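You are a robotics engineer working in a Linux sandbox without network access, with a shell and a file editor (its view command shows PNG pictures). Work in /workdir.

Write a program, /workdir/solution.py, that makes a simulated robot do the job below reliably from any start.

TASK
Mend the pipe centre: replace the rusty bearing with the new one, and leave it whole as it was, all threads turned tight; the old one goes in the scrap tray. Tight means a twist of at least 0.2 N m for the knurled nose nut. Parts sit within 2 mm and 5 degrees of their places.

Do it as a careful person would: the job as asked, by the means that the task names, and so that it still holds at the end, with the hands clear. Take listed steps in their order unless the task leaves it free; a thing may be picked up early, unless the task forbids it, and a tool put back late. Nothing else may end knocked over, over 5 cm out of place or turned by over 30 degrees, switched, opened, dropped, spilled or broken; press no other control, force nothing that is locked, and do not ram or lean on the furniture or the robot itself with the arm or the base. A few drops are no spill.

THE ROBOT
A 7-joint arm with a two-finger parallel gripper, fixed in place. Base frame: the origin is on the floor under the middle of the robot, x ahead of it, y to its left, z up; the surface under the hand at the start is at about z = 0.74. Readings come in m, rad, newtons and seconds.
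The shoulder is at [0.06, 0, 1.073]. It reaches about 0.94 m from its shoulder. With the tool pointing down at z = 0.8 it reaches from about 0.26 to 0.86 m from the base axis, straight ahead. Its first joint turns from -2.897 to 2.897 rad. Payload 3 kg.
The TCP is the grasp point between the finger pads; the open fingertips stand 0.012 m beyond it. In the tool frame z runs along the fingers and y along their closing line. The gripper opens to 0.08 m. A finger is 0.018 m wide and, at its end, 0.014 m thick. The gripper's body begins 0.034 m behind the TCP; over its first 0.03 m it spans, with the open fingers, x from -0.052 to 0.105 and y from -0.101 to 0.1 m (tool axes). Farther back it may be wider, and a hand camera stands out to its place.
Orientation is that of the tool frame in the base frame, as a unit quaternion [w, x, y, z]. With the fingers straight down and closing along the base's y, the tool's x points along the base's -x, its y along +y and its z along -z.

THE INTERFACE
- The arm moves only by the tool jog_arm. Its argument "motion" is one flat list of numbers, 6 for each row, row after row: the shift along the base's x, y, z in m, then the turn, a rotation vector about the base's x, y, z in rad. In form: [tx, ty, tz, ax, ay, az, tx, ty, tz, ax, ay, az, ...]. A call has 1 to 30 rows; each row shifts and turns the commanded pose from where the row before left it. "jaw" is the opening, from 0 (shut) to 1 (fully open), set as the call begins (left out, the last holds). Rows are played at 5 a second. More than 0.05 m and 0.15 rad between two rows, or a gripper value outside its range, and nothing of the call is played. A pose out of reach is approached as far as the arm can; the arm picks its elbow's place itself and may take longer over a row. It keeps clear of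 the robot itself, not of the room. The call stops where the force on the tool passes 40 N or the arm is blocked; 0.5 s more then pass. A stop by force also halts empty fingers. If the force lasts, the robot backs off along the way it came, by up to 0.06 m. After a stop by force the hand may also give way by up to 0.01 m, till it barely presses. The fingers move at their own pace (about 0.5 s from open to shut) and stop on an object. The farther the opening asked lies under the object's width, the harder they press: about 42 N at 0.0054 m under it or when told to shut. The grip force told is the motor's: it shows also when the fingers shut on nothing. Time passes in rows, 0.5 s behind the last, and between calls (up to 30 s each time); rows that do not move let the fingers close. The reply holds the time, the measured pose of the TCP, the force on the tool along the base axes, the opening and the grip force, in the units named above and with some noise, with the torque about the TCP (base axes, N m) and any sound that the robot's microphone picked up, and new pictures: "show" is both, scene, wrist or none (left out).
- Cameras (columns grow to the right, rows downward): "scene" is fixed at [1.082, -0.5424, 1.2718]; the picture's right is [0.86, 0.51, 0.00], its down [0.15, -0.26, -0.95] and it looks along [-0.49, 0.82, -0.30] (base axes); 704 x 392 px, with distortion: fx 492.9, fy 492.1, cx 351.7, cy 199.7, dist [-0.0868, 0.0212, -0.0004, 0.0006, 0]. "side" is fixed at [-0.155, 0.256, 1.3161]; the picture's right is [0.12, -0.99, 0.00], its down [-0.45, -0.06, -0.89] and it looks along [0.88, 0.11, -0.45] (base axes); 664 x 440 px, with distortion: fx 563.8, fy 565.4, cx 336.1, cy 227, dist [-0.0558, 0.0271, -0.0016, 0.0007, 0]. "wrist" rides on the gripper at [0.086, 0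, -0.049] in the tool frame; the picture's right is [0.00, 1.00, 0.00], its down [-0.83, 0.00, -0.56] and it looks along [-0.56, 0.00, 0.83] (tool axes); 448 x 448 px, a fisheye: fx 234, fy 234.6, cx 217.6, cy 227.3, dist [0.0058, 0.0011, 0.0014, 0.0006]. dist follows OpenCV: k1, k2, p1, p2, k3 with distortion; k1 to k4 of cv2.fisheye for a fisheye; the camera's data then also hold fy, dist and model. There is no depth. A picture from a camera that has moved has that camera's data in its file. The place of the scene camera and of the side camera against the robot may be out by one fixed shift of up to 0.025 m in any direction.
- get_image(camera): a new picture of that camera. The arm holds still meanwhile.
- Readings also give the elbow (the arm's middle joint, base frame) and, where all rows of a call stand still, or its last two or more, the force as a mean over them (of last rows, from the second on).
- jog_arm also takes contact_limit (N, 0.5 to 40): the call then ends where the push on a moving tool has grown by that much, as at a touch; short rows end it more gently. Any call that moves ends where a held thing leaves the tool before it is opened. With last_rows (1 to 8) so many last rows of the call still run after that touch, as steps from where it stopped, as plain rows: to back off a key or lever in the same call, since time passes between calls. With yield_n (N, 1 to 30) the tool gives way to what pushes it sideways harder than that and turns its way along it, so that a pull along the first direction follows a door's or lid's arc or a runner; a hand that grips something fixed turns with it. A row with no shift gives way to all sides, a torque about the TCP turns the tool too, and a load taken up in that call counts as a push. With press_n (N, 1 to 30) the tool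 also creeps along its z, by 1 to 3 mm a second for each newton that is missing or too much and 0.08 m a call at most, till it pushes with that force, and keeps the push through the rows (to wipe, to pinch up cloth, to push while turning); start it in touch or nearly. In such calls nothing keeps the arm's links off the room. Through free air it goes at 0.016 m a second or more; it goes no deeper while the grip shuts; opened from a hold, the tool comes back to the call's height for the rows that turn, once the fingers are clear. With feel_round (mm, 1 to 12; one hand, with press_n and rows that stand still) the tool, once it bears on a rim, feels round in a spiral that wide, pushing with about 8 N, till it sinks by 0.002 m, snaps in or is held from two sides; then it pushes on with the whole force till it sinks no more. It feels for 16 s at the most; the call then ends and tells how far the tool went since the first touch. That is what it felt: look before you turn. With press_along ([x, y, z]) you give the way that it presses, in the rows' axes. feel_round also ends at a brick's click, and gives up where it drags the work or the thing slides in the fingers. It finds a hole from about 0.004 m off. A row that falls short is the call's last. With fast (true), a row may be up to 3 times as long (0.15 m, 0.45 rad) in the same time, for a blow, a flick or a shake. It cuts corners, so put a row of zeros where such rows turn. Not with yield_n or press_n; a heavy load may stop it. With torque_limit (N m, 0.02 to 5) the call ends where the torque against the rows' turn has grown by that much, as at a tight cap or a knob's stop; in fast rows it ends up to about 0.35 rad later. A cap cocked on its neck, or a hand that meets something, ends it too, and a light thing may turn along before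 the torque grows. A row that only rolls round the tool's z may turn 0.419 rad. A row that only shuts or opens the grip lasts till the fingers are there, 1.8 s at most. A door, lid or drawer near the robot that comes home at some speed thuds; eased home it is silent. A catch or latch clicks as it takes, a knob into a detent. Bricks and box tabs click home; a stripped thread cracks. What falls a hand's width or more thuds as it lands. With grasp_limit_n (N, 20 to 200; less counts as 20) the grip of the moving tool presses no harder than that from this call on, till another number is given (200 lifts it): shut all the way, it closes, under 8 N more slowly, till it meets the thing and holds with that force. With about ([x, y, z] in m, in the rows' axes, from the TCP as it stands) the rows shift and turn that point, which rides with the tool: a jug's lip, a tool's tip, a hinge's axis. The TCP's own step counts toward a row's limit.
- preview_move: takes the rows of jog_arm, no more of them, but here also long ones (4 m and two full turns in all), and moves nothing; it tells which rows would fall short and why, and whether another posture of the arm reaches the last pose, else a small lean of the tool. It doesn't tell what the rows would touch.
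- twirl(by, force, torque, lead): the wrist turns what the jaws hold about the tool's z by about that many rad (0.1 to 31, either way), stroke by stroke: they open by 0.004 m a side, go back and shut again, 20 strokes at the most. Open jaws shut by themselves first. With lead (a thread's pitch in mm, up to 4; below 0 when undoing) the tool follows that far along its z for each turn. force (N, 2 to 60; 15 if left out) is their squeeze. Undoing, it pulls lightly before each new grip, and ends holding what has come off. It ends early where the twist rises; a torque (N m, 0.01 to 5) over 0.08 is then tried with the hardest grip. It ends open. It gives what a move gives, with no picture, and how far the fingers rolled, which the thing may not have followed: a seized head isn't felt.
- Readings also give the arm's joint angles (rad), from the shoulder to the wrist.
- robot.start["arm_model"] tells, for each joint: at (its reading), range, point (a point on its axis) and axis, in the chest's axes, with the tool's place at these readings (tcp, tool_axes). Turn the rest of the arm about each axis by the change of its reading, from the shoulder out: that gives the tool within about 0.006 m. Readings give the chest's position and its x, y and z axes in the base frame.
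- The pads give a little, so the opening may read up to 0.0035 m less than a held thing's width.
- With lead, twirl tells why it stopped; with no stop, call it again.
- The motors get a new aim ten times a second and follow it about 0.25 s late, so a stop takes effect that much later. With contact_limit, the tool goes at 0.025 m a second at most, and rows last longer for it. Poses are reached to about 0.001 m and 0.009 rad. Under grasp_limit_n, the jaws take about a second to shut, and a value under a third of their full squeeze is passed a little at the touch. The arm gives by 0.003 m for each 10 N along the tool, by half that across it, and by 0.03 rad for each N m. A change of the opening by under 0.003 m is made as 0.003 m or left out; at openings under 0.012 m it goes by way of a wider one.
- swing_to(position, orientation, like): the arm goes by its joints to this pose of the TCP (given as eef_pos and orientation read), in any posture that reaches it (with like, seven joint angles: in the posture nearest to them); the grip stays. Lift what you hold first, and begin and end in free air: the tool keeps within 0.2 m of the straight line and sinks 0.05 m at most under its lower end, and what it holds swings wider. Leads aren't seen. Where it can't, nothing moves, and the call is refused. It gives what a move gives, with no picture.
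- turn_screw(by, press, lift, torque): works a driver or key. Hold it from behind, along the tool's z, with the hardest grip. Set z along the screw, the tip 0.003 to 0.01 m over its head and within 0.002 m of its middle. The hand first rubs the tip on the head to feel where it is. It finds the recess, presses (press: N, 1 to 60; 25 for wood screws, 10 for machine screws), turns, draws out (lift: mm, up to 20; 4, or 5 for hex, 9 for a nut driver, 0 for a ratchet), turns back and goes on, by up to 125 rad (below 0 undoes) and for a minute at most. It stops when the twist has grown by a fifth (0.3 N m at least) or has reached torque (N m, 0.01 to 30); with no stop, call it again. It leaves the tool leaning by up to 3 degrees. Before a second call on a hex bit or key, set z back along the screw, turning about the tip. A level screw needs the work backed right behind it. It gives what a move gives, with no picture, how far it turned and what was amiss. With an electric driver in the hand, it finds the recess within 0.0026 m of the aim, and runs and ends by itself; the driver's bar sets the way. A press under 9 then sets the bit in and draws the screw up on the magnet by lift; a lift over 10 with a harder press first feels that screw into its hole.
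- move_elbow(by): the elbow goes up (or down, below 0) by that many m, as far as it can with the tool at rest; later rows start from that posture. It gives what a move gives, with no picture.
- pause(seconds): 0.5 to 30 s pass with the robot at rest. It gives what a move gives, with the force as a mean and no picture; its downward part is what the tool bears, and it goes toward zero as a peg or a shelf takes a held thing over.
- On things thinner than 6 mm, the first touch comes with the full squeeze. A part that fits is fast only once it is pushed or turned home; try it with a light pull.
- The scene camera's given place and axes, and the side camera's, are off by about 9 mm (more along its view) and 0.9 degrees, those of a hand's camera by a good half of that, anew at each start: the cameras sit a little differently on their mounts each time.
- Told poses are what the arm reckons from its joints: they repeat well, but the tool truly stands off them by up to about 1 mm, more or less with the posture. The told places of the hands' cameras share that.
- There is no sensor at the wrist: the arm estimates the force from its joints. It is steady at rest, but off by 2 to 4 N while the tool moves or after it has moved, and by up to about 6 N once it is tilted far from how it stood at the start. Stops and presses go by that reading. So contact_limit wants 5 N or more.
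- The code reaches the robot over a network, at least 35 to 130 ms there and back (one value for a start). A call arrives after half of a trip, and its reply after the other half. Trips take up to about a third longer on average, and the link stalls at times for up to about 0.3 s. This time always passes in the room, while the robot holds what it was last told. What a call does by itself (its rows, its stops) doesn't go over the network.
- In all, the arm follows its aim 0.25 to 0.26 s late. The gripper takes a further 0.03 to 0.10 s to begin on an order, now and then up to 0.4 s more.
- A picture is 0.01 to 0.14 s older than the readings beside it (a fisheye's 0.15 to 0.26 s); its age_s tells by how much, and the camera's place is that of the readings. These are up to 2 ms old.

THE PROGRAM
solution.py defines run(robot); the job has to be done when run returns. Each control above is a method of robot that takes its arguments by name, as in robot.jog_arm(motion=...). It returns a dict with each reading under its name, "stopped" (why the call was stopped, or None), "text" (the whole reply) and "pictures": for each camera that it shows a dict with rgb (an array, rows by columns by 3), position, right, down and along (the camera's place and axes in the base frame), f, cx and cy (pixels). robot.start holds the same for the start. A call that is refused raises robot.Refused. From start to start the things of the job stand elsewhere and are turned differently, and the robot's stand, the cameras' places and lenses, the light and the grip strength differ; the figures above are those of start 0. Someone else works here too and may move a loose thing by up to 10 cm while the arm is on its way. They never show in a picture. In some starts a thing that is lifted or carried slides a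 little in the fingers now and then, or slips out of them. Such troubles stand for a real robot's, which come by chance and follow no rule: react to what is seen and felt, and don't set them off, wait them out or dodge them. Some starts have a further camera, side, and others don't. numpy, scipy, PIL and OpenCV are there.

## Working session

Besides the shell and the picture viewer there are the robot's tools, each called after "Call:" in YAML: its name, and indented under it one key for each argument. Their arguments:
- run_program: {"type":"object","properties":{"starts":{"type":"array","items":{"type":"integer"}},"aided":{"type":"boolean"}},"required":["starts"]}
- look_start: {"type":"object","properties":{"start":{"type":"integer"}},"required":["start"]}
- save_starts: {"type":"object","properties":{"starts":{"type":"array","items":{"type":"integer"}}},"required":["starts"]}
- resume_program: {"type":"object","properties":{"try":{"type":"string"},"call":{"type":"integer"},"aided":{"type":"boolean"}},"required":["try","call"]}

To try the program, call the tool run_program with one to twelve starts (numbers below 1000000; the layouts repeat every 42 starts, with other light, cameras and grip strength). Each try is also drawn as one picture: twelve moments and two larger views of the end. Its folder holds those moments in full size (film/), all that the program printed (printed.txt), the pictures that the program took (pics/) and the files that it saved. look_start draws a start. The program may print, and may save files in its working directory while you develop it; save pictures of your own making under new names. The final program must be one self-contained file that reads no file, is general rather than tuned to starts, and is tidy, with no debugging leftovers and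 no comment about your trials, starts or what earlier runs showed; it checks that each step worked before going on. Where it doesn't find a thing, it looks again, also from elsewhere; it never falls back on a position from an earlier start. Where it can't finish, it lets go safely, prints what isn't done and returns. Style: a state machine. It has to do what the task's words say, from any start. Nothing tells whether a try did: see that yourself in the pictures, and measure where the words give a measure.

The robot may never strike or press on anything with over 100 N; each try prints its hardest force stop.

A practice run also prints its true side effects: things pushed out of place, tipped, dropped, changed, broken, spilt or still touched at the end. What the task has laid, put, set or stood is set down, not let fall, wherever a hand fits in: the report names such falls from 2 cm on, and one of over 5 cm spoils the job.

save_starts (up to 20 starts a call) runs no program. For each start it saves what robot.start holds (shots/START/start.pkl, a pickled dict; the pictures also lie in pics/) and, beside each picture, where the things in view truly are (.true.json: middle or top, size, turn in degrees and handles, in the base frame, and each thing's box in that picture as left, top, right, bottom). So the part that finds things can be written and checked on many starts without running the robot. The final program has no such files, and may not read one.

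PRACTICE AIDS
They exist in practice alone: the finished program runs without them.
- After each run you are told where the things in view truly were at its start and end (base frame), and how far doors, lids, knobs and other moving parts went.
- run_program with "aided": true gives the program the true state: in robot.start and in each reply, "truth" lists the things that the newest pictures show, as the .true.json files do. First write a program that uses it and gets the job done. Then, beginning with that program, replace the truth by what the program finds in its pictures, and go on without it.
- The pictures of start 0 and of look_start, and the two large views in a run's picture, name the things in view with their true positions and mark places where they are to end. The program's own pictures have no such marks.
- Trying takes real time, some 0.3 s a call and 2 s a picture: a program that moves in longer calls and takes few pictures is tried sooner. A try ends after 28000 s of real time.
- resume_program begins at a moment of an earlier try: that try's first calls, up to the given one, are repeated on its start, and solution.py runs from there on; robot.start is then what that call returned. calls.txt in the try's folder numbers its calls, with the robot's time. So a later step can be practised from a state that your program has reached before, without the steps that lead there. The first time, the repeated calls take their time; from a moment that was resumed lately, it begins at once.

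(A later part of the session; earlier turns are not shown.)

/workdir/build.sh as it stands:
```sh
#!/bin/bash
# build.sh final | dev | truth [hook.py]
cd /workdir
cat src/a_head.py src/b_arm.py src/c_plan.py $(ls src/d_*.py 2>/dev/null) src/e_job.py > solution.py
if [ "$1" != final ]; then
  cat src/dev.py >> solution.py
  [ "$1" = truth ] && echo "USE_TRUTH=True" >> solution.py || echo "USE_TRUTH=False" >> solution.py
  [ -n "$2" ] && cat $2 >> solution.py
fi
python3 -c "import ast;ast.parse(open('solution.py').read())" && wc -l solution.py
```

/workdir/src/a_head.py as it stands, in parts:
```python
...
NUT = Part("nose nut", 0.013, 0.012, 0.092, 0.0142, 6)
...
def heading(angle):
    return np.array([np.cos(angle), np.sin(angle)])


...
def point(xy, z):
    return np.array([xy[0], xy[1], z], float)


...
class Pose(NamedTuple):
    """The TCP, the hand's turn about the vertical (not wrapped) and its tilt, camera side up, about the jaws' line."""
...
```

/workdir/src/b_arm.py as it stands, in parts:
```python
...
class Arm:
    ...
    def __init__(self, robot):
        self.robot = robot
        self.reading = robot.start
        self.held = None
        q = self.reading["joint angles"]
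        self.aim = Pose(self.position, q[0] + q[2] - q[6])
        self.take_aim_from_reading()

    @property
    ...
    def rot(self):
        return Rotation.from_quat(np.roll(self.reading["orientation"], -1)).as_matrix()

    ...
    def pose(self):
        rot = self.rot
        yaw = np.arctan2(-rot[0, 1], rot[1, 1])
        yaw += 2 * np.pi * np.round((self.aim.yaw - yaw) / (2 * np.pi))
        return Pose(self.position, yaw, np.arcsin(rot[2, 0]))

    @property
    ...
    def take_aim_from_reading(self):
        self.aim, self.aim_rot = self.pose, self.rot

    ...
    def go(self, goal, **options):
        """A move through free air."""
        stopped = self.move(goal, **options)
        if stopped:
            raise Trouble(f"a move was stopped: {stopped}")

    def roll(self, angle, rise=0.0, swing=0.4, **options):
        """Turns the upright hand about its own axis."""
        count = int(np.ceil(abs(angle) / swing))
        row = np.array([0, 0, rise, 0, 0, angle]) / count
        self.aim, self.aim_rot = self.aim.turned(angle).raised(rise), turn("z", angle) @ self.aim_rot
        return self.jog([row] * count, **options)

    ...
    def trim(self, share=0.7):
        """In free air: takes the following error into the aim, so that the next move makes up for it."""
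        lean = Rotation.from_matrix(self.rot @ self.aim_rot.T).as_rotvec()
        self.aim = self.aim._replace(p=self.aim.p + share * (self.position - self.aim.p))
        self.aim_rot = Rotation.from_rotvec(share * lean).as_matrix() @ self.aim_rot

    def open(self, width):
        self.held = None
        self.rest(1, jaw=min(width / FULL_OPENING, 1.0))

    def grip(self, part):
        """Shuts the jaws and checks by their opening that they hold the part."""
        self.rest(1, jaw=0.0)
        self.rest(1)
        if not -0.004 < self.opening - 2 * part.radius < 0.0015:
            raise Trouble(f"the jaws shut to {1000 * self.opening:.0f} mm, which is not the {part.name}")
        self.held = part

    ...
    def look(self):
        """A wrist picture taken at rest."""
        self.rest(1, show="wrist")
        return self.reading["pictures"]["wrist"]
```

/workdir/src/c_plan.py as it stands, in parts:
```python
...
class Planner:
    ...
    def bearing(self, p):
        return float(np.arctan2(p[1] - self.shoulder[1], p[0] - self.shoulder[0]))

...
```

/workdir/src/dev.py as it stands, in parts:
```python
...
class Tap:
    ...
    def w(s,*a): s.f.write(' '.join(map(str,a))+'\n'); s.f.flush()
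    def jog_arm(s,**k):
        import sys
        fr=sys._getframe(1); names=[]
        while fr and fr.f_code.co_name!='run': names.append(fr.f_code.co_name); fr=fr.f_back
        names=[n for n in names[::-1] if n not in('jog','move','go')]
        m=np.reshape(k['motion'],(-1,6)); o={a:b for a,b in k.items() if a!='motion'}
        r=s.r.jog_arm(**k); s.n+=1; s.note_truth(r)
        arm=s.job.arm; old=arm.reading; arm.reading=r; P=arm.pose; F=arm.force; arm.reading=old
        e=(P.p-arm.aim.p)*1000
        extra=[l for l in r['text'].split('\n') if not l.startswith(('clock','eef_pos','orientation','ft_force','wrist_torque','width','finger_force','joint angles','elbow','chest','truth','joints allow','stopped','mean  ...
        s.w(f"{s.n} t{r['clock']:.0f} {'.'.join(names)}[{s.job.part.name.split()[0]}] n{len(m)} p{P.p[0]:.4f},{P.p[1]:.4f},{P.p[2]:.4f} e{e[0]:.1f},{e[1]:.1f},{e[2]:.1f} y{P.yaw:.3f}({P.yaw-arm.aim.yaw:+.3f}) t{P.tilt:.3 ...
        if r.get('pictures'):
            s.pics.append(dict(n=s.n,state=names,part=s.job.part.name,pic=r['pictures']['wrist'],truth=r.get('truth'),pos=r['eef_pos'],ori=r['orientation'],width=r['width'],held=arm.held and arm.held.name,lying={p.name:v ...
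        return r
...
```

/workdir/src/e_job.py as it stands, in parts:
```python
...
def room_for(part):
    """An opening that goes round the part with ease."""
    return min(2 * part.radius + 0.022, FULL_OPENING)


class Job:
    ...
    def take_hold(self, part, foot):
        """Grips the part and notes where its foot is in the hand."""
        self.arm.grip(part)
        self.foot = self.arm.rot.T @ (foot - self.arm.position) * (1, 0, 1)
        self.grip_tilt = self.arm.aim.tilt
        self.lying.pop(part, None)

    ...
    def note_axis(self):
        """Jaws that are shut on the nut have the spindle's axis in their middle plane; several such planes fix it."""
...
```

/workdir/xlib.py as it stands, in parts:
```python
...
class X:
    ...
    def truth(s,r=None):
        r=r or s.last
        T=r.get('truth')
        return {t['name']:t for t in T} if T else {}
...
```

```bash
cd /workdir && f=runs/013_start26/log.txt; grep -E "screw_down.roll.*torque|start_nut.roll" $f | awk '{printf "%s %s %s %s %s %s %s\n", $1,$5,$7,$9,$10,$13,$16" "$18" "$19}' | cut -c1-110; grep -E "tighten.rest" $f | awk '{ if ($1-p>6) printf "\n%s %s: ",$1,$7; p=$1; split($7,a,"[()]"); printf "%d/%s ", (a[2]-($1>0 && a[2]>1?2.8:0))*1000, substr($10,2)}'; echo; sed -n '/^###/p' $f
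```

```text
444 p0.6286,0.5591,0.8536 y-0.472(+0.001) F-2,-1,2.5 T0.12 q3-0.1   
453 p0.6294,0.5587,0.8525 y-0.478(-0.005) F0,-2,-1.3 T0.17 q3-0.1   
459 p0.6292,0.5590,0.8526 y0.068(+0.542) F-0,-1,0.5 T0.08 q3-0.0 stopped row 26:
553 p0.6286,0.5588,0.8523 y-3.098(-2.624) F-2,-0,-2.0 T0.20 q3+0.4 stopped row 4:
647 p0.6295,0.5589,0.8501 y-0.146(+0.328) F4,4,-1.8 T0.10 q3+1.3   
653 p0.6289,0.5589,0.8497 y-3.358(-2.884) F-1,-1,-1.9 T0.11 q3+1.3 stopped row 7:
747 p0.6284,0.5586,0.8488 y-2.877(-2.403) F-0,-1,-0.2 T0.17 q3+1.4 stopped row 5:
841 p0.6299,0.5589,0.8476 y-0.146(+0.328) F3,4,2.9 T0.09 q3+1.3   
847 p0.6292,0.5588,0.8462 y-0.380(+0.093) F-4,-2,-0.7 T0.08 q3+1.3   
853 p0.6296,0.5587,0.8458 y-0.448(+0.026) F-2,-4,0.5 T0.09 q3+1.3   
859 p0.6296,0.5587,0.8468 y2.555(+3.029) F-2,-2,0.4 T0.05 q3+1.4 stopped row 8:
953 p0.6303,0.5582,0.8462 y-3.571(-3.097) F0,-1,-0.8 T0.06 q3+1.3 stopped row 8:

463 y2.280(+0.003): 3/0.03 4/0.10 3/0.10 2/0.14 0/-0.01 5/0.05 -2/0.06 3/0.25 3/0.09 -4/0.06 0/-0.04 4/0.04 3/0.15 0/0.08 5/0.07 -2/0.10 5/0.17 4/0.25 0/0.09 6/0.12 5/0.20 2/0.13 3/0.20 -4/0.23 0/0.12 2/0.13 5/0.09 3/0.16 3/0.20 2/0.16 0/0.06 4/0.11 1/0.18 1/0.17 1/0.07 -1/0.02 2/0.07 1/0.10 1/0.15 -1/0.08 0/0.05 
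557 y4.626(+2.350): -449/-0.07 -449/0.16 -450/0.12 -450/0.23 -450/0.04 -451/0.07 -448/0.03 -451/0.16 -451/0.05 -451/0.15 -452/0.16 -449/0.09 -449/0.17 -448/0.13 -449/0.19 -453/0.11 -448/0.11 -452/0.18 -447/0.21 -451/-0.02 -447/0.05 -450/0.05 -450/0.07 -455/0.04 -451/0.13 -454/0.21 -449/0.15 -453/0.14 -451/0.17 -448/0.16 -453/0.09 -453/0.22 -448/0.16 -451/0.09 -454/0.17 -448/0.25 -453/0.33 -452/0.23 -450/0.09 -451/0.04 -451/0.07 
657 y4.623(+2.347): -452/0.13 -449/0.04 -451/0.11 -447/0.09 -448/0.18 -457/0.06 -450/0.03 -451/0.07 -448/0.07 -456/0.06 -450/-0.15 -452/0.06 -449/0.18 -450/0.29 -450/0.12 -448/0.19 -450/0.18 -452/0.11 -447/0.06 -448/0.01 -451/0.12 -454/0.10 -450/0.00 -453/0.11 -449/0.24 -449/0.18 -451/0.12 -451/0.21 -451/0.16 -450/0.10 -452/0.15 -453/0.15 -454/0.20 -453/0.26 -449/0.16 -452/0.14 -453/0.18 -447/0.06 -452/0.10 -451/0.16 -451/0.19 
751 y4.626(+2.350): -449/-0.02 -449/0.03 -446/0.09 -441/0.13 -448/0.19 -445/0.19 -444/0.20 -448/0.17 -441/0.14 -446/0.20 -447/0.21 -450/0.23 -447/0.19 -448/0.12 -448/0.13 -444/0.10 -448/0.16 -447/0.12 -444/0.16 -448/0.07 -445/-0.02 -448/0.06 -444/0.04 -447/0.14 -449/0.15 -445/0.06 -447/0.15 -449/0.06 -442/0.09 -446/0.02 -447/0.20 -442/0.25 -445/0.14 -446/0.07 -444/0.20 -446/0.08 -449/0.23 -450/0.07 -448/0.07 -451/0.16 -449/0.18 
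863 y2.277(+0.001): 1/0.17 -2/0.25 -1/0.21 1/0.20 0/0.17 3/0.21 3/0.19 0/0.20 -2/0.18 4/0.08 0/0.30 2/0.22 0/0.36 -2/0.31 -2/0.21 1/0.13 0/0.29 0/0.24 -4/0.23 0/0.24 -1/0.08 2/0.13 0/0.11 4/0.07 3/0.09 -1/0.12 0/0.10 0/0.18 0/0.10 -1/0.36 -2/0.15 1/0.09 1/0.06 1/0.25 -2/0.11 2/0.18 -5/0.21 -1/0.23 4/0.18 8/0.12 3/0.21 
957 y4.616(+2.340): -459/0.12 -459/0.22 -459/0.22 -453/0.33 -458/0.01 -457/0.11 -459/-0.18 -458/0.26 -454/0.29 -454/0.22 -454/0.40 -453/0.41 -454/0.29 -450/0.31 -449/0.47 -455/0.41 -455/0.46 -456/0.30 -456/0.27 -454/0.19 -456/0.34 -456/0.30 -457/0.12 -458/0.08 -456/0.20 -454/0.23 -456/0.34 -453/0.33 -453/0.38 -459/0.26 -456/0.24 -457/0.31 -456/0.24 -453/0.17 -454/0.31 -454/0.27 -457/0.28 -458/0.23 -452/0.37 -456/0.41 -451/0.33 
### tighten, nose nut: the nut does not get tight
### tighten, nose nut: the nut does not get tight
### tighten, nose nut: the nut does not get tight
### tighten, nose nut: the nut does not get tight
### tighten, nose nut: the nut does not get tight
### tighten, nose nut: the nut does not get tight
### Not done: the nose nut is not tight
```

```bash
cd /workdir && python3 - <<'E'
s=open('src/b_arm.py').read()
s=s.replace('''        q = self.reading["joint angles"]
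        self.aim = Pose(self.position, q[0] + q[2] - q[6])
        self.take_aim_from_reading()
''','''        self.take_aim_from_reading()
''')
s=s.replace('''        rot = self.rot
        yaw = np.arctan2(-rot[0, 1], rot[1, 1])
        yaw += 2 * np.pi * np.round((self.aim.yaw - yaw) / (2 * np.pi))
        return Pose(self.position, yaw, np.arcsin(rot[2, 0]))
''','''        p, rot = self.position, self.rot
        yaw = np.arctan2(-rot[0, 1], rot[1, 1])
        roughly = np.arctan2(p[1], p[0]) - self.reading["joint angles"][6]
        return Pose(p, yaw + 2 * np.pi * np.round((roughly - yaw) / (2 * np.pi)), np.arcsin(rot[2, 0]))
''')
open('src/b_arm.py','w').write(s)
s=open('src/dev.py').read()
s=s.replace("q3{r['joint angles'][2]:+.1f}","el{np.cross(np.r_[heading(s.job.planner.bearing(P.p)),0],np.array(r['elbow'])-s.job.planner.shoulder)[2]:+.2f}")
open('src/dev.py','w').write(s)
E
cat > hook1.py <<'E'
def DEV_HOOK(job,tap):
    def unscrew():
        arm=job.arm; az=job.planner.bearing(job.spindle); foot=job.level+NUT.seat
        start=Pose(point(job.spindle,foot+NUT.hold),az+1.2)
        arm.open(room_for(NUT)); arm.roll(start.yaw-arm.aim.yaw); arm.trim(); arm.go(start,pace=.01)
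        def series(tag,n,step,pics=2):
            out=[]
            for i in range(n):
                arm.roll(step,**({'show':'wrist'} if i%pics==pics-1 else {}))
                out.append('%.2f:%+d/%.2f'%(arm.pose.yaw-az,1000*(arm.pose.yaw-arm.aim.yaw),arm.twist)+('/N%d'%tap.truth['knurled nose nut']['yaw'] if i%pics==pics-1 else ''))
            tap.w('@@',tag,'g',arm.reading['finger_force'],' '.join(out))
        series('open',10,-.04,99); arm.roll(.4)
        job.take_hold(NUT,point(job.spindle,foot)); job.note_axis()
        series('tighten',16,-.05)
        series('loosen',16,.1)
        series('retighten',30,-.07)
        arm.open(room_for(NUT)); arm.roll(az+.5-arm.aim.yaw); arm.grip(NUT); arm.roll(1.5); arm.open(room_for(NUT)); arm.look()
        tap.w('@@ before twirl',tap.truth['knurled nose nut']['yaw'])
        r=tap.r.twirl(by=4.0,force=15,torque=0.3,lead=1.25); tap.w('@@',r['stopped'],[l for l in r['text'].split('\n') if not l.startswith(('eef_pos','orientation','ft_force','width','finger_force','joint angles','elbow','chest','truth','joints allow'))])
        arm.reading=r; arm.take_aim_from_reading(); arm.held=None; arm.look(); tap.w('@@ after twirl',tap.truth['knurled nose nut']['yaw'])
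        return job.finish
    job.unscrew=unscrew
E
./build.sh truth hook1.py
```

```text
1008 solution.py
```

Call:
run_program:
  starts: [19,26,3]
  aided: true

```text
start 19: the program ran to its end; ended at 139 s after 119 calls; force stops 0; side effects: none; picture: runs/014_start19/film.png
truly, at the start (base frame, m): new bearing middle [0.718, 0.21, 0.746], turned 135.0 degrees; centre cone middle [0.64, 0.1, 0.802], turned -90.0 degrees; retaining collar middle [0.64, 0.1, 0.828], turned -90.0 degrees; knurled nose nut middle [0.64, 0.1, 0.838], turned -90.0 degrees; centre scrap top [0.517, -0.174, 0.744], turned -124.0 degrees; scrap tray middle [0.517, -0.174, 0.752], turned -124.0 degrees
truly, at the end (base frame, m): new bearing middle [0.718, 0.21, 0.746], turned 135.0 degrees; centre cone middle [0.64, 0.1, 0.802], turned -90.0 degrees; retaining collar middle [0.64, 0.1, 0.828], turned -93.0 degrees; knurled nose nut middle [0.64, 0.1, 0.838], turned -87.0 degrees; centre scrap top [0.517, -0.174, 0.744], turned -124.0 degrees; leaflet middle [0.912, 0.083, 0.873], turned -81.0 degrees; scrap tray middle [0.517, -0.174, 0.752], turned -124.0 degrees
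#118 Not done: the rusty bearing is not in the scrap tray; the new bearing is not in its place

start 26: the program ran to its end; ended at 147 s after 123 calls; force stops 0; side effects: none; picture: runs/014_start26/film.png
truly, at the start (base frame, m): new bearing middle [0.364, 0.66, 0.746], turned -169.0 degrees; centre cone middle [0.629, 0.559, 0.802], turned -45.0 degrees; retaining collar middle [0.629, 0.559, 0.828], turned -45.0 degrees; knurled nose nut middle [0.629, 0.559, 0.838], turned -45.0 degrees; centre scrap top [0.763, 0.3, 0.744], turned -61.0 degrees
truly, at the end (base frame, m): new bearing middle [0.364, 0.66, 0.746], turned -169.0 degrees; centre cone middle [0.629, 0.559, 0.802], turned -45.0 degrees; retaining collar middle [0.629, 0.559, 0.828], turned -47.0 degrees; knurled nose nut middle [0.629, 0.559, 0.838], turned -42.0 degrees; centre scrap top [0.763, 0.3, 0.744], turned -61.0 degrees; leaflet middle [0.842, 0.695, 0.873], turned -47.0 degrees; scrap tray middle [0.763, 0.3, 0.752], turned -61.0 degrees
#122 Not done: the rusty bearing is not in the scrap tray; the new bearing is not in its place

start 3: the program ran to its end; ended at 135 s after 121 calls; force stops 0; side effects: none; picture: runs/014_start3/film.png
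truly, at the start (base frame, m): new bearing middle [0.25, 0.591, 0.746], turned -29.0 degrees; centre cone middle [0.453, 0.523, 0.802], turned -45.0 degrees; retaining collar middle [0.453, 0.523, 0.828], turned -45.0 degrees; knurled nose nut middle [0.453, 0.523, 0.838], turned -45.0 degrees; centre scrap top [0.721, 0.364, 0.744], turned -14.0 degrees
truly, at the end (base frame, m): new bearing middle [0.25, 0.591, 0.746], turned -29.0 degrees; centre cone middle [0.453, 0.523, 0.802], turned -45.0 degrees; retaining collar middle [0.453, 0.523, 0.828], turned -48.0 degrees; knurled nose nut middle [0.453, 0.523, 0.838], turned -40.0 degrees; centre scrap top [0.721, 0.364, 0.744], turned -14.0 degrees; leaflet middle [0.529, 0.776, 0.873], turned -42.0 degrees; scrap tray middle [0.721, 0.364, 0.752], turned -14.0 degrees
#120 Not done: the rusty bearing is not in the scrap tray; the new bearing is not in its place
```

```bash
cd /workdir && grep -h "^@@" runs/014_start*/log.txt
```

```text
@@ open g 0.1 1.16:+1/-0.01 1.12:+2/0.08 1.07:-6/0.06 1.04:+0/0.11 1.00:+0/0.04 0.96:+0/0.04 0.91:-6/0.12 0.88:+0/0.03 0.84:+0/0.17 0.80:+2/0.07
@@ tighten g 42.9 1.16:+8/0.05 1.11:+8/0.14/N-94 1.06:+11/0.30 1.01:+10/0.24/N-97 0.96:+5/0.15 0.91:+8/0.23/N-99 0.86:+6/0.33 0.81:+5/0.32/N-99 0.75:+1/0.18 0.71:+6/0.11/N-99 0.66:+10/0.26 0.61:+10/0.40/N-100 0.57:+15/0.33 0.51:+9/0.33/N-100 0.46:+10/0.28 0.41:+8/0.32/N-100
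@@ loosen g 42.9 0.49:-5/-0.28 0.59:-7/-0.19/N-100 0.69:-11/-0.32 0.79:-8/-0.39/N-95 0.90:-3/0.02 1.00:-3/-0.08/N-84 1.10:+1/-0.30 1.20:+2/-0.01/N-72 1.30:+3/-0.15 1.40:+2/-0.12/N-61 1.50:-1/-0.01 1.60:+1/0.00/N-49 1.70:-2/-0.07 1.80:+0/0.04/N-37 1.90:+0/-0.02 2.00:-1/0.05/N-26
@@ retighten g 42.9 1.93:+0/-0.06 1.86:+1/-0.17/N-34 1.79:+0/0.01 1.72:+0/0.21/N-42 1.65:+3/-0.14 1.59:+6/-0.05/N-49 1.52:+5/-0.23 1.44:-1/0.03/N-58 1.37:+3/0.16 1.30:+1/-0.06/N-66 1.23:+0/0.10 1.16:+1/0.00/N-74 1.10:+8/-0.06 1.03:+6/0.05/N-81 0.96:+7/0.11 0.89:+11/0.43/N-87 0.82:+12/0.10 0.75:+13/0.37/N-90 0.68:+14/0.25 0.61:+6/0.06/N-91 0.54:+9/0.34 0.47:+9/0.14/N-91 0.40:+8/0.32 0.33:+14/0.04/N-91 0.26:+9/0.23 0.19:+6/0.18/N-92 0.12:+7/0.21 0.05:+13/0.54/N-92 -0.02:+8/0.21 -0.09:+14/0.54/N-92
@@ before twirl -23.0
@@ None ['clock: 135.1', 'mean force: [0.79, 1.52, 0.72]', 'wrist_torque: [-0.26, 0.11, -0.07]', 'fingers rolled: 3.997', 'strokes: 2']
@@ after twirl -87.0
@@ open g 0.1 1.16:+1/0.09 1.12:+0/0.13 1.08:-2/0.00 1.04:-2/0.12 1.00:-3/-0.01 0.96:-1/-0.11 0.92:-1/0.11 0.87:-5/0.14 0.84:-3/-0.07 0.79:-6/-0.03
@@ tighten g 42.0 1.15:+2/0.34 1.11:+7/0.30/N-49 1.05:+3/0.20 1.00:+3/0.13/N-49 0.96:+6/0.37 0.91:+7/0.21/N-51 0.86:+10/0.25 0.81:+8/0.49/N-53 0.76:+12/0.46 0.70:+4/0.44/N-54 0.65:+3/0.45 0.60:+4/0.21/N-55 0.56:+5/0.18 0.51:+5/0.14/N-55 0.46:+5/0.19 0.40:+4/0.29/N-55
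@@ loosen g 42.5 0.49:-12/-0.24 0.59:-5/-0.24/N-46 0.69:-5/-0.12 0.80:-3/-0.03/N-35 0.90:-4/0.06 1.00:+0/-0.04/N-23 1.10:+0/0.10 1.20:-4/0.01/N-12 1.30:-3/-0.02 1.40:+1/0.01/N0 1.50:+0/0.04 1.60:-4/0.09/N11 1.70:-1/0.00 1.80:+0/-0.07/N23 1.90:-3/0.08 1.99:-5/0.07/N34
@@ retighten g 42.2 1.93:+1/0.04 1.86:+0/-0.01/N26 1.79:+2/0.14 1.72:+0/0.04/N18 1.65:+1/0.08 1.58:-1/0.11/N10 1.51:-2/0.03 1.44:-4/0.09/N2 1.37:+3/0.02 1.30:+0/-0.04/N-6 1.23:+0/0.11 1.16:+0/0.04/N-14 1.08:-5/-0.02 1.02:-3/-0.04/N-22 0.95:+0/0.03 0.88:+0/0.19/N-30 0.81:+3/0.08 0.75:+5/0.26/N-37 0.68:+7/0.31 0.61:+7/0.23/N-42 0.54:+12/0.52 0.47:+5/0.22/N-45 0.39:+2/0.43 0.33:+5/0.19/N-46 0.26:+8/0.18 0.19:+10/0.39/N-46 0.12:+10/0.39 0.05:+10/0.29/N-46 -0.03:+4/0.31 -0.10:+3/0.29/N-47
@@ before twirl 37.0
@@ None ['clock: 143.9', 'mean force: [-1.94, -1.07, -1.86]', 'wrist_torque: [0.0, 0.1, 0.08]', 'fingers rolled: 3.997', 'strokes: 3']
@@ after twirl -42.0
@@ open g 0.1 1.15:-5/0.03 1.12:-3/0.09 1.07:-5/0.12 1.04:+3/0.07 0.99:-5/0.04 0.96:+0/0.06 0.92:+2/0.08 0.88:+2/0.06 0.84:+1/0.07 0.80:+0/0.06
@@ tighten g 47.4 1.16:+9/0.18 1.11:+9/0.23/N-50 1.06:+7/0.29 1.01:+9/0.32/N-53 0.96:+10/0.32 0.90:+3/0.16/N-53 0.86:+5/0.08 0.81:+5/0.11/N-54 0.75:+1/0.10 0.71:+5/0.15/N-54 0.66:+14/0.29 0.62:+16/0.43/N-54 0.56:+8/0.27 0.51:+7/0.29/N-55 0.46:+7/0.25 0.41:+6/0.20/N-55
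@@ loosen g 47.9 0.49:-11/-0.39 0.60:-3/-0.17/N-55 0.69:-13/-0.31 0.79:-14/-0.42/N-53 0.89:-11/-0.24 0.99:-7/-0.19/N-41 1.09:-9/-0.13 1.19:-6/-0.08/N-29 1.30:-4/-0.16 1.40:+0/-0.10/N-17 1.50:+2/-0.13 1.59:-6/-0.09/N-6 1.70:-2/-0.07 1.80:-3/0.00/N5 1.90:+0/0.00 2.00:-1/-0.11/N17
@@ retighten g 48.2 1.93:+2/-0.06 1.86:+3/0.06/N9 1.79:+0/0.03 1.72:+0/-0.01/N1 1.65:+1/-0.06 1.58:+2/-0.13/N-6 1.51:-1/-0.07 1.44:-1/-0.09/N-15 1.37:+2/-0.05 1.30:+2/-0.01/N-22 1.23:+0/-0.01 1.16:+0/0.01/N-30 1.09:+3/0.02 1.03:+11/0.05/N-38 0.96:+10/0.16 0.89:+12/0.23/N-43 0.82:+11/0.35 0.75:+14/0.35/N-46 0.68:+11/0.30 0.61:+10/0.22/N-46 0.54:+6/0.09 0.47:+7/0.18/N-46 0.40:+13/0.24 0.34:+16/0.39/N-47 0.26:+10/0.29 0.18:+1/0.28/N-47 0.12:+6/0.23 0.05:+11/0.19/N-47 -0.01:+16/0.37 -0.09:+11/0.31/N-48
@@ before twirl 19.0
@@ None ['clock: 131.7', 'mean force: [-0.05, -1.45, -0.25]', 'wrist_torque: [0.25, -0.13, 0.03]', 'fingers rolled: 3.997', 'strokes: 2']
@@ after twirl -40.0
```

```bash
cd /workdir
cat > lg.sh <<'E'
#!/bin/bash
# lg.sh run_dir regex : compact log lines
grep -E "$2" $1/log.txt | awk '{ if ($1 ~ /^[0-9]+$/) { split($5,p,","); s=""; for(i=14;i<=NF&&i<=22;i++) s=s" "$i; print $1,$3,"z"p[3],$6,$8,$9,$11,substr(s,1,60)} else print substr($0,1,200)}'
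E
chmod +x lg.sh; ./lg.sh runs/013_start26 " (fit|seat)[^ ]*\[(new|small|cone)" | grep -v travel
```

```text
228 fit.look.rest[new] z0.8726 e-0.1,-0.1,0.1 t-0.003 F0,-1,-1.3 w38.9  {'show': 'wrist'}
229 fit[new] z0.8660 e0.9,0.0,0.6 t-0.003 F0,-2,1.1 w38.9 
230 fit[new] z0.8599 e-0.8,0.3,-0.5 t-0.003 F1,-2,-0.8 w38.9 
231 fit.lower[new] z0.8188 e0.1,0.4,10.0 t-0.003 F-2,-1,-0.4 w38.9  {'contact_limit': 8} stopped in row 13: the force on
232 fit.lower[new] z0.8174 e0.1,0.3,8.6 t-0.003 F-2,-0,-2.8 w38.9  {'contact_limit': 8} stopped in row 3: the force on
233 fit.lower[new] z0.8174 e0.1,0.3,8.6 t-0.003 F-3,-1,-0.5 w38.9  {'contact_limit': 8} stopped in row 3: the force on
234 fit.rest[new] z0.8170 e-0.2,-0.2,-0.4 t-0.003 F-3,-2,6.1 w38.9  {'press_n': 9, 'feel_round': 3} stopped in row 3: it
235 fit.press[new] z0.8170 e0.6,0.5,3.0 t-0.003 F-2,-3,3.9 w38.9 
236 fit.press[new] z0.8168 e0.5,0.3,5.8 t-0.008 F-2,-4,7.9 w38.9 
237 fit.press[new] z0.8163 e0.9,1.5,8.3 t-0.011 F-2,-2,11.4 w38.9 
238 fit.press[new] z0.8146 e1.7,2.1,9.6 t-0.015 F-1,1,13.2 w38.9 
239 fit.press[new] z0.8127 e1.9,2.0,10.7 t-0.012 F-2,-2,15.1 w38.9 
240 fit.press[new] z0.8097 e1.9,2.2,10.6 t-0.014 F2,1,14.5 w38.9 
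241 fit.relax[new] z0.8097 e0.1,0.1,0.0 t-0.006 F-0,-2,0.9 w38.9 
242 fit.open.rest[new] z0.8096 e0.1,0.0,-0.1 t-0.006 F1,-0,-0.2 w61.9  {'jaw': 0.775}
243 seat.feel_top[new] z0.8236 e0.5,-0.4,-0.8 t-0.006 F0,0,-4.1 w61.9 
244 seat.feel_top.open.rest[new] z0.8240 e0.7,-0.2,-0.4 t-0.002 F-0,0,-1.7 w22.0  {'jaw': 0.27499999999999997}
245 seat.feel_top[new] z0.8239 e0.7,-0.2,-0.5 t-0.002 F0,-0,-0.9 w22.0 
246 seat.feel_top.lower[new] z0.8186 e0.8,-0.1,13.0 t-0.002 F0,-2,-1.0 w22.0  {'contact_limit': 8} stopped in row 4: the force on
247 seat.feel_top.lower[new] z0.8183 e0.5,-0.2,12.7 t-0.002 F0,-1,0.6 w22.0  {'contact_limit': 8} stopped in row 3: the force on
248 seat.feel_top.press[new] z0.8183 e1.0,-0.1,3.0 t-0.004 F-1,-3,4.5 w22.0 
249 seat.feel_top.press[new] z0.8182 e1.1,0.4,5.9 t-0.005 F-0,-3,8.6 w22.0 
250 seat.feel_top.press[new] z0.8181 e1.0,1.1,8.8 t-0.003 F-1,-2,13.2 w22.0 
251 seat.feel_top.press[new] z0.8174 e1.3,1.2,11.1 t-0.003 F-2,-3,16.6 w22.0 
252 seat.feel_top.press[new] z0.8141 e1.6,1.9,10.8 t-0.009 F-1,1,13.7 w22.0 
253 seat.feel_top.press[new] z0.8115 e1.7,1.8,11.2 t-0.006 F-2,-2,15.1 w22.0 
254 seat.feel_top.press[new] z0.8087 e2.2,1.9,11.4 t-0.009 F-2,0,14.7 w22.0 
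255 seat.feel_top.press[new] z0.8087 e2.6,1.8,13.5 t-0.009 F0,1,17.6 w22.0 
256 seat.feel_top.press[new] z0.8086 e2.6,1.5,15.5 t-0.009 F-3,-3,21.4 w22.0 
257 seat.feel_top.press[new] z0.8087 e3.2,2.1,17.6 t-0.011 F1,1,23.3 w22.0 
258 seat.feel_top.press[new] z0.8086 e3.1,2.0,19.6 t-0.009 F-4,-3,27.1 w22.0 
259 seat.feel_top.press[new] z0.8086 e3.8,2.6,21.6 t-0.011 F-2,-2,29.8 w22.0 
260 seat.feel_top.press[new] z0.8087 e4.3,2.9,22.6 t-0.014 F2,2,29.6 w22.0 
261 seat.feel_top[new] z0.8149 e-0.1,0.3,0.2 t-0.000 F0,-2,0.7 w22.0 
262 seat[new] z0.8739 e0.1,-0.2,-1.1 t0.002 F-0,-1,-0.1 w22.0 
313 fit.look.rest[small] z0.8724 e-0.0,-0.3,-0.0 t-0.000 F-3,-1,-3.3 w31.0  {'show': 'wrist'}
314 fit[small] z0.8646 e-0.1,-0.6,-0.2 t-0.000 F0,-2,-1.6 w31.0 
315 fit[small] z0.8598 e0.4,0.7,-0.0 t-0.000 F0,2,-1.5 w31.0 
316 fit.lower[small] z0.8349 e0.4,0.2,12.6 t-0.000 F-0,-1,-2.3 w31.0  {'contact_limit': 8} stopped in row 9: the force on
317 fit.lower[small] z0.8349 e0.4,0.2,12.6 t-0.000 F-1,-1,-0.7 w31.0  {'contact_limit': 8} stopped in row 3: the force on
318 fit.rest[small] z0.8331 e-0.4,-0.0,-1.8 t-0.006 F0,0,5.5 w31.0  {'press_n': 9, 'feel_round': 3} stopped in row 3: it
319 fit.press[small] z0.8331 e-0.0,-0.0,3.0 t-0.007 F-0,-2,3.3 w31.0 
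320 fit.press[small] z0.8330 e-0.0,0.1,5.9 t-0.010 F-2,-5,7.9 w31.0 
321 fit.press[small] z0.8325 e1.0,1.1,8.4 t-0.015 F-2,-1,11.9 w31.0 
322 fit.press[small] z0.8313 e1.2,1.2,10.2 t-0.015 F-3,-3,13.5 w31.0 
323 fit.press[small] z0.8277 e1.7,1.8,9.6 t-0.018 F-0,1,11.5 w31.0 
324 fit.press[small] z0.8248 e1.5,1.8,9.7 t-0.018 F-1,-0,11.7 w31.0 
325 fit.press[small] z0.8239 e2.0,2.0,10.3 t-0.018 F-2,-2,13.5 w31.0 
326 fit.press[small] z0.8239 e2.4,2.3,11.0 t-0.019 F3,3,13.3 w31.0 
327 fit.press[small] z0.8238 e1.8,1.7,11.6 t-0.018 F-3,-2,14.7 w31.0 
328 fit.press[small] z0.8238 e2.4,2.1,12.3 t-0.018 F-3,-3,16.4 w31.0 
329 fit.press[small] z0.8238 e3.1,2.7,13.0 t-0.021 F1,1,16.5 w31.0 
330 fit.press[small] z0.8238 e2.9,2.4,13.7 t-0.021 F1,1,16.4 w31.0 
331 fit.press[small] z0.8238 e2.7,2.1,14.4 t-0.021 F-0,1,18.1 w31.0 
332 fit.press[small] z0.8237 e2.7,2.0,15.0 t-0.021 F-2,-3,20.4 w31.0 
333 fit.relax[small] z0.8237 e0.1,0.1,0.0 t-0.009 F-2,-2,0.7 w31.0 
334 fit.open.rest[small] z0.8236 e0.0,0.1,-0.1 t-0.009 F-1,-1,-0.3 w54.0  {'jaw': 0.6749999999999999}
335 seat.feel_top[small] z0.8367 e-0.0,0.2,-0.3 t-0.000 F-1,-3,-1.1 w54.0 
336 seat.feel_top.open.rest[small] z0.8370 e0.1,0.4,-0.0 t-0.000 F0,-3,-0.1 w15.8  {'jaw': 0.2}
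337 seat.feel_top[small] z0.8370 e0.1,0.4,-0.0 t-0.000 F0,-3,-0.2 w15.8 
338 seat.feel_top.lower[small] z0.8308 e-0.2,0.3,3.2 t-0.000 F-2,-4,4.6 w15.8  {'contact_limit': 8}
339 seat.feel_top.press[small] z0.8307 e0.3,1.0,5.3 t-0.002 F-2,-2,6.6 w15.8 
340 seat.feel_top.press[small] z0.8307 e0.8,1.4,7.4 t-0.005 F-1,-2,8.9 w15.8 
341 seat.feel_top.press[small] z0.8307 e1.1,1.6,9.5 t-0.005 F-3,-3,12.2 w15.8 
342 seat.feel_top.press[small] z0.8307 e1.7,2.3,11.6 t-0.009 F0,0,15.3 w15.8 
343 seat.feel_top.press[small] z0.8307 e1.6,2.2,13.7 t-0.009 F-1,-1,18.6 w15.8 
344 seat.feel_top.press[small] z0.8307 e1.7,2.4,15.8 t-0.009 F-2,-2,21.6 w15.8 
345 seat.feel_top.press[small] z0.8307 e2.1,2.8,17.9 t-0.010 F0,-1,23.9 w15.8 
346 seat.feel_top.press[small] z0.8307 e2.0,3.1,20.0 t-0.010 F-1,-2,27.0 w15.8 
347 seat.feel_top.press[small] z0.8307 e2.3,3.6,22.1 t-0.012 F-1,-1,29.5 w15.8 
348 seat.feel_top.press[small] z0.8307 e2.5,3.8,23.1 t-0.012 F-2,-1,31.1 w15.8 
349 seat.feel_top[small] z0.8373 e-0.7,0.5,0.6 t-0.000 F0,-2,-1.6 w15.8 
350 seat[small] z0.8750 e-0.0,0.8,0.0 t-0.002 F-1,-1,-2.8 w15.8 
368 fit.look.rest[cone] z0.8824 e0.1,-0.2,-0.5 t-0.004 F-1,-1,-4.8 w58.0  {'show': 'wrist'}
369 fit[cone] z0.8748 e0.3,-0.3,-1.0 t-0.004 F-1,1,-5.6 w58.0 
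370 fit[cone] z0.8708 e-0.3,0.1,0.0 t0.006 F1,-1,-4.6 w58.0 
371 fit.lower[cone] z0.8086 e-0.0,0.7,-0.2 t0.006 F-2,-0,-6.6 w58.0  {'contact_limit': 8}
372 fit.press[cone] z0.8085 e-0.0,0.7,0.4 t0.006 F-2,-0,-5.7 w58.0 
373 fit.relax[cone] z0.8085 e0.0,0.0,0.0 t0.006 F-2,-0,-5.1 w58.0 
374 fit.open.rest[cone] z0.8087 e0.0,0.0,0.2 t0.006 F-2,-1,-2.9 w79.9  {'jaw': 1.0}
375 seat.feel_top[cone] z0.8421 e-0.0,-0.7,0.3 t0.006 F-0,0,-0.5 w79.9 
376 seat.feel_top.open.rest[cone] z0.8416 e0.2,-0.0,-0.2 t0.006 F-0,1,-1.2 w15.5  {'jaw': 0.2}
377 seat.feel_top[cone] z0.8416 e0.1,-0.0,-0.2 t0.006 F0,0,-1.0 w15.5 
378 seat.feel_top.lower[cone] z0.8358 e0.1,0.2,3.2 t0.006 F-2,-2,2.3 w15.8  {'contact_limit': 8}
379 seat.feel_top.press[cone] z0.8358 e0.1,0.2,5.4 t0.006 F-3,-3,5.6 w15.8 
380 seat.feel_top.press[cone] z0.8358 e0.7,0.8,7.6 t0.008 F-1,-1,8.3 w15.8 
381 seat.feel_top.press[cone] z0.8358 e0.9,1.0,9.8 t0.008 F-2,-2,11.5 w15.8 
382 seat.feel_top.press[cone] z0.8358 e1.4,1.2,12.0 t0.010 F-0,-0,13.9 w15.8 
383 seat.feel_top.press[cone] z0.8358 e1.4,1.3,14.2 t0.010 F-2,-2,17.0 w15.8 
384 seat.feel_top.press[cone] z0.8357 e1.6,1.6,15.4 t0.010 F-2,-2,18.6 w15.8 
385 seat.feel_top.press[cone] z0.8357 e2.1,2.1,15.9 t0.010 F-1,0,19.8 w15.8 
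386 seat.feel_top[cone] z0.8408 e-0.0,-0.0,-0.9 t0.006 F0,-2,0.6 w15.5 
387 seat[cone] z0.8745 e-0.4,-0.1,-0.5 t0.006 F0,1,-1.9 w15.5 
```

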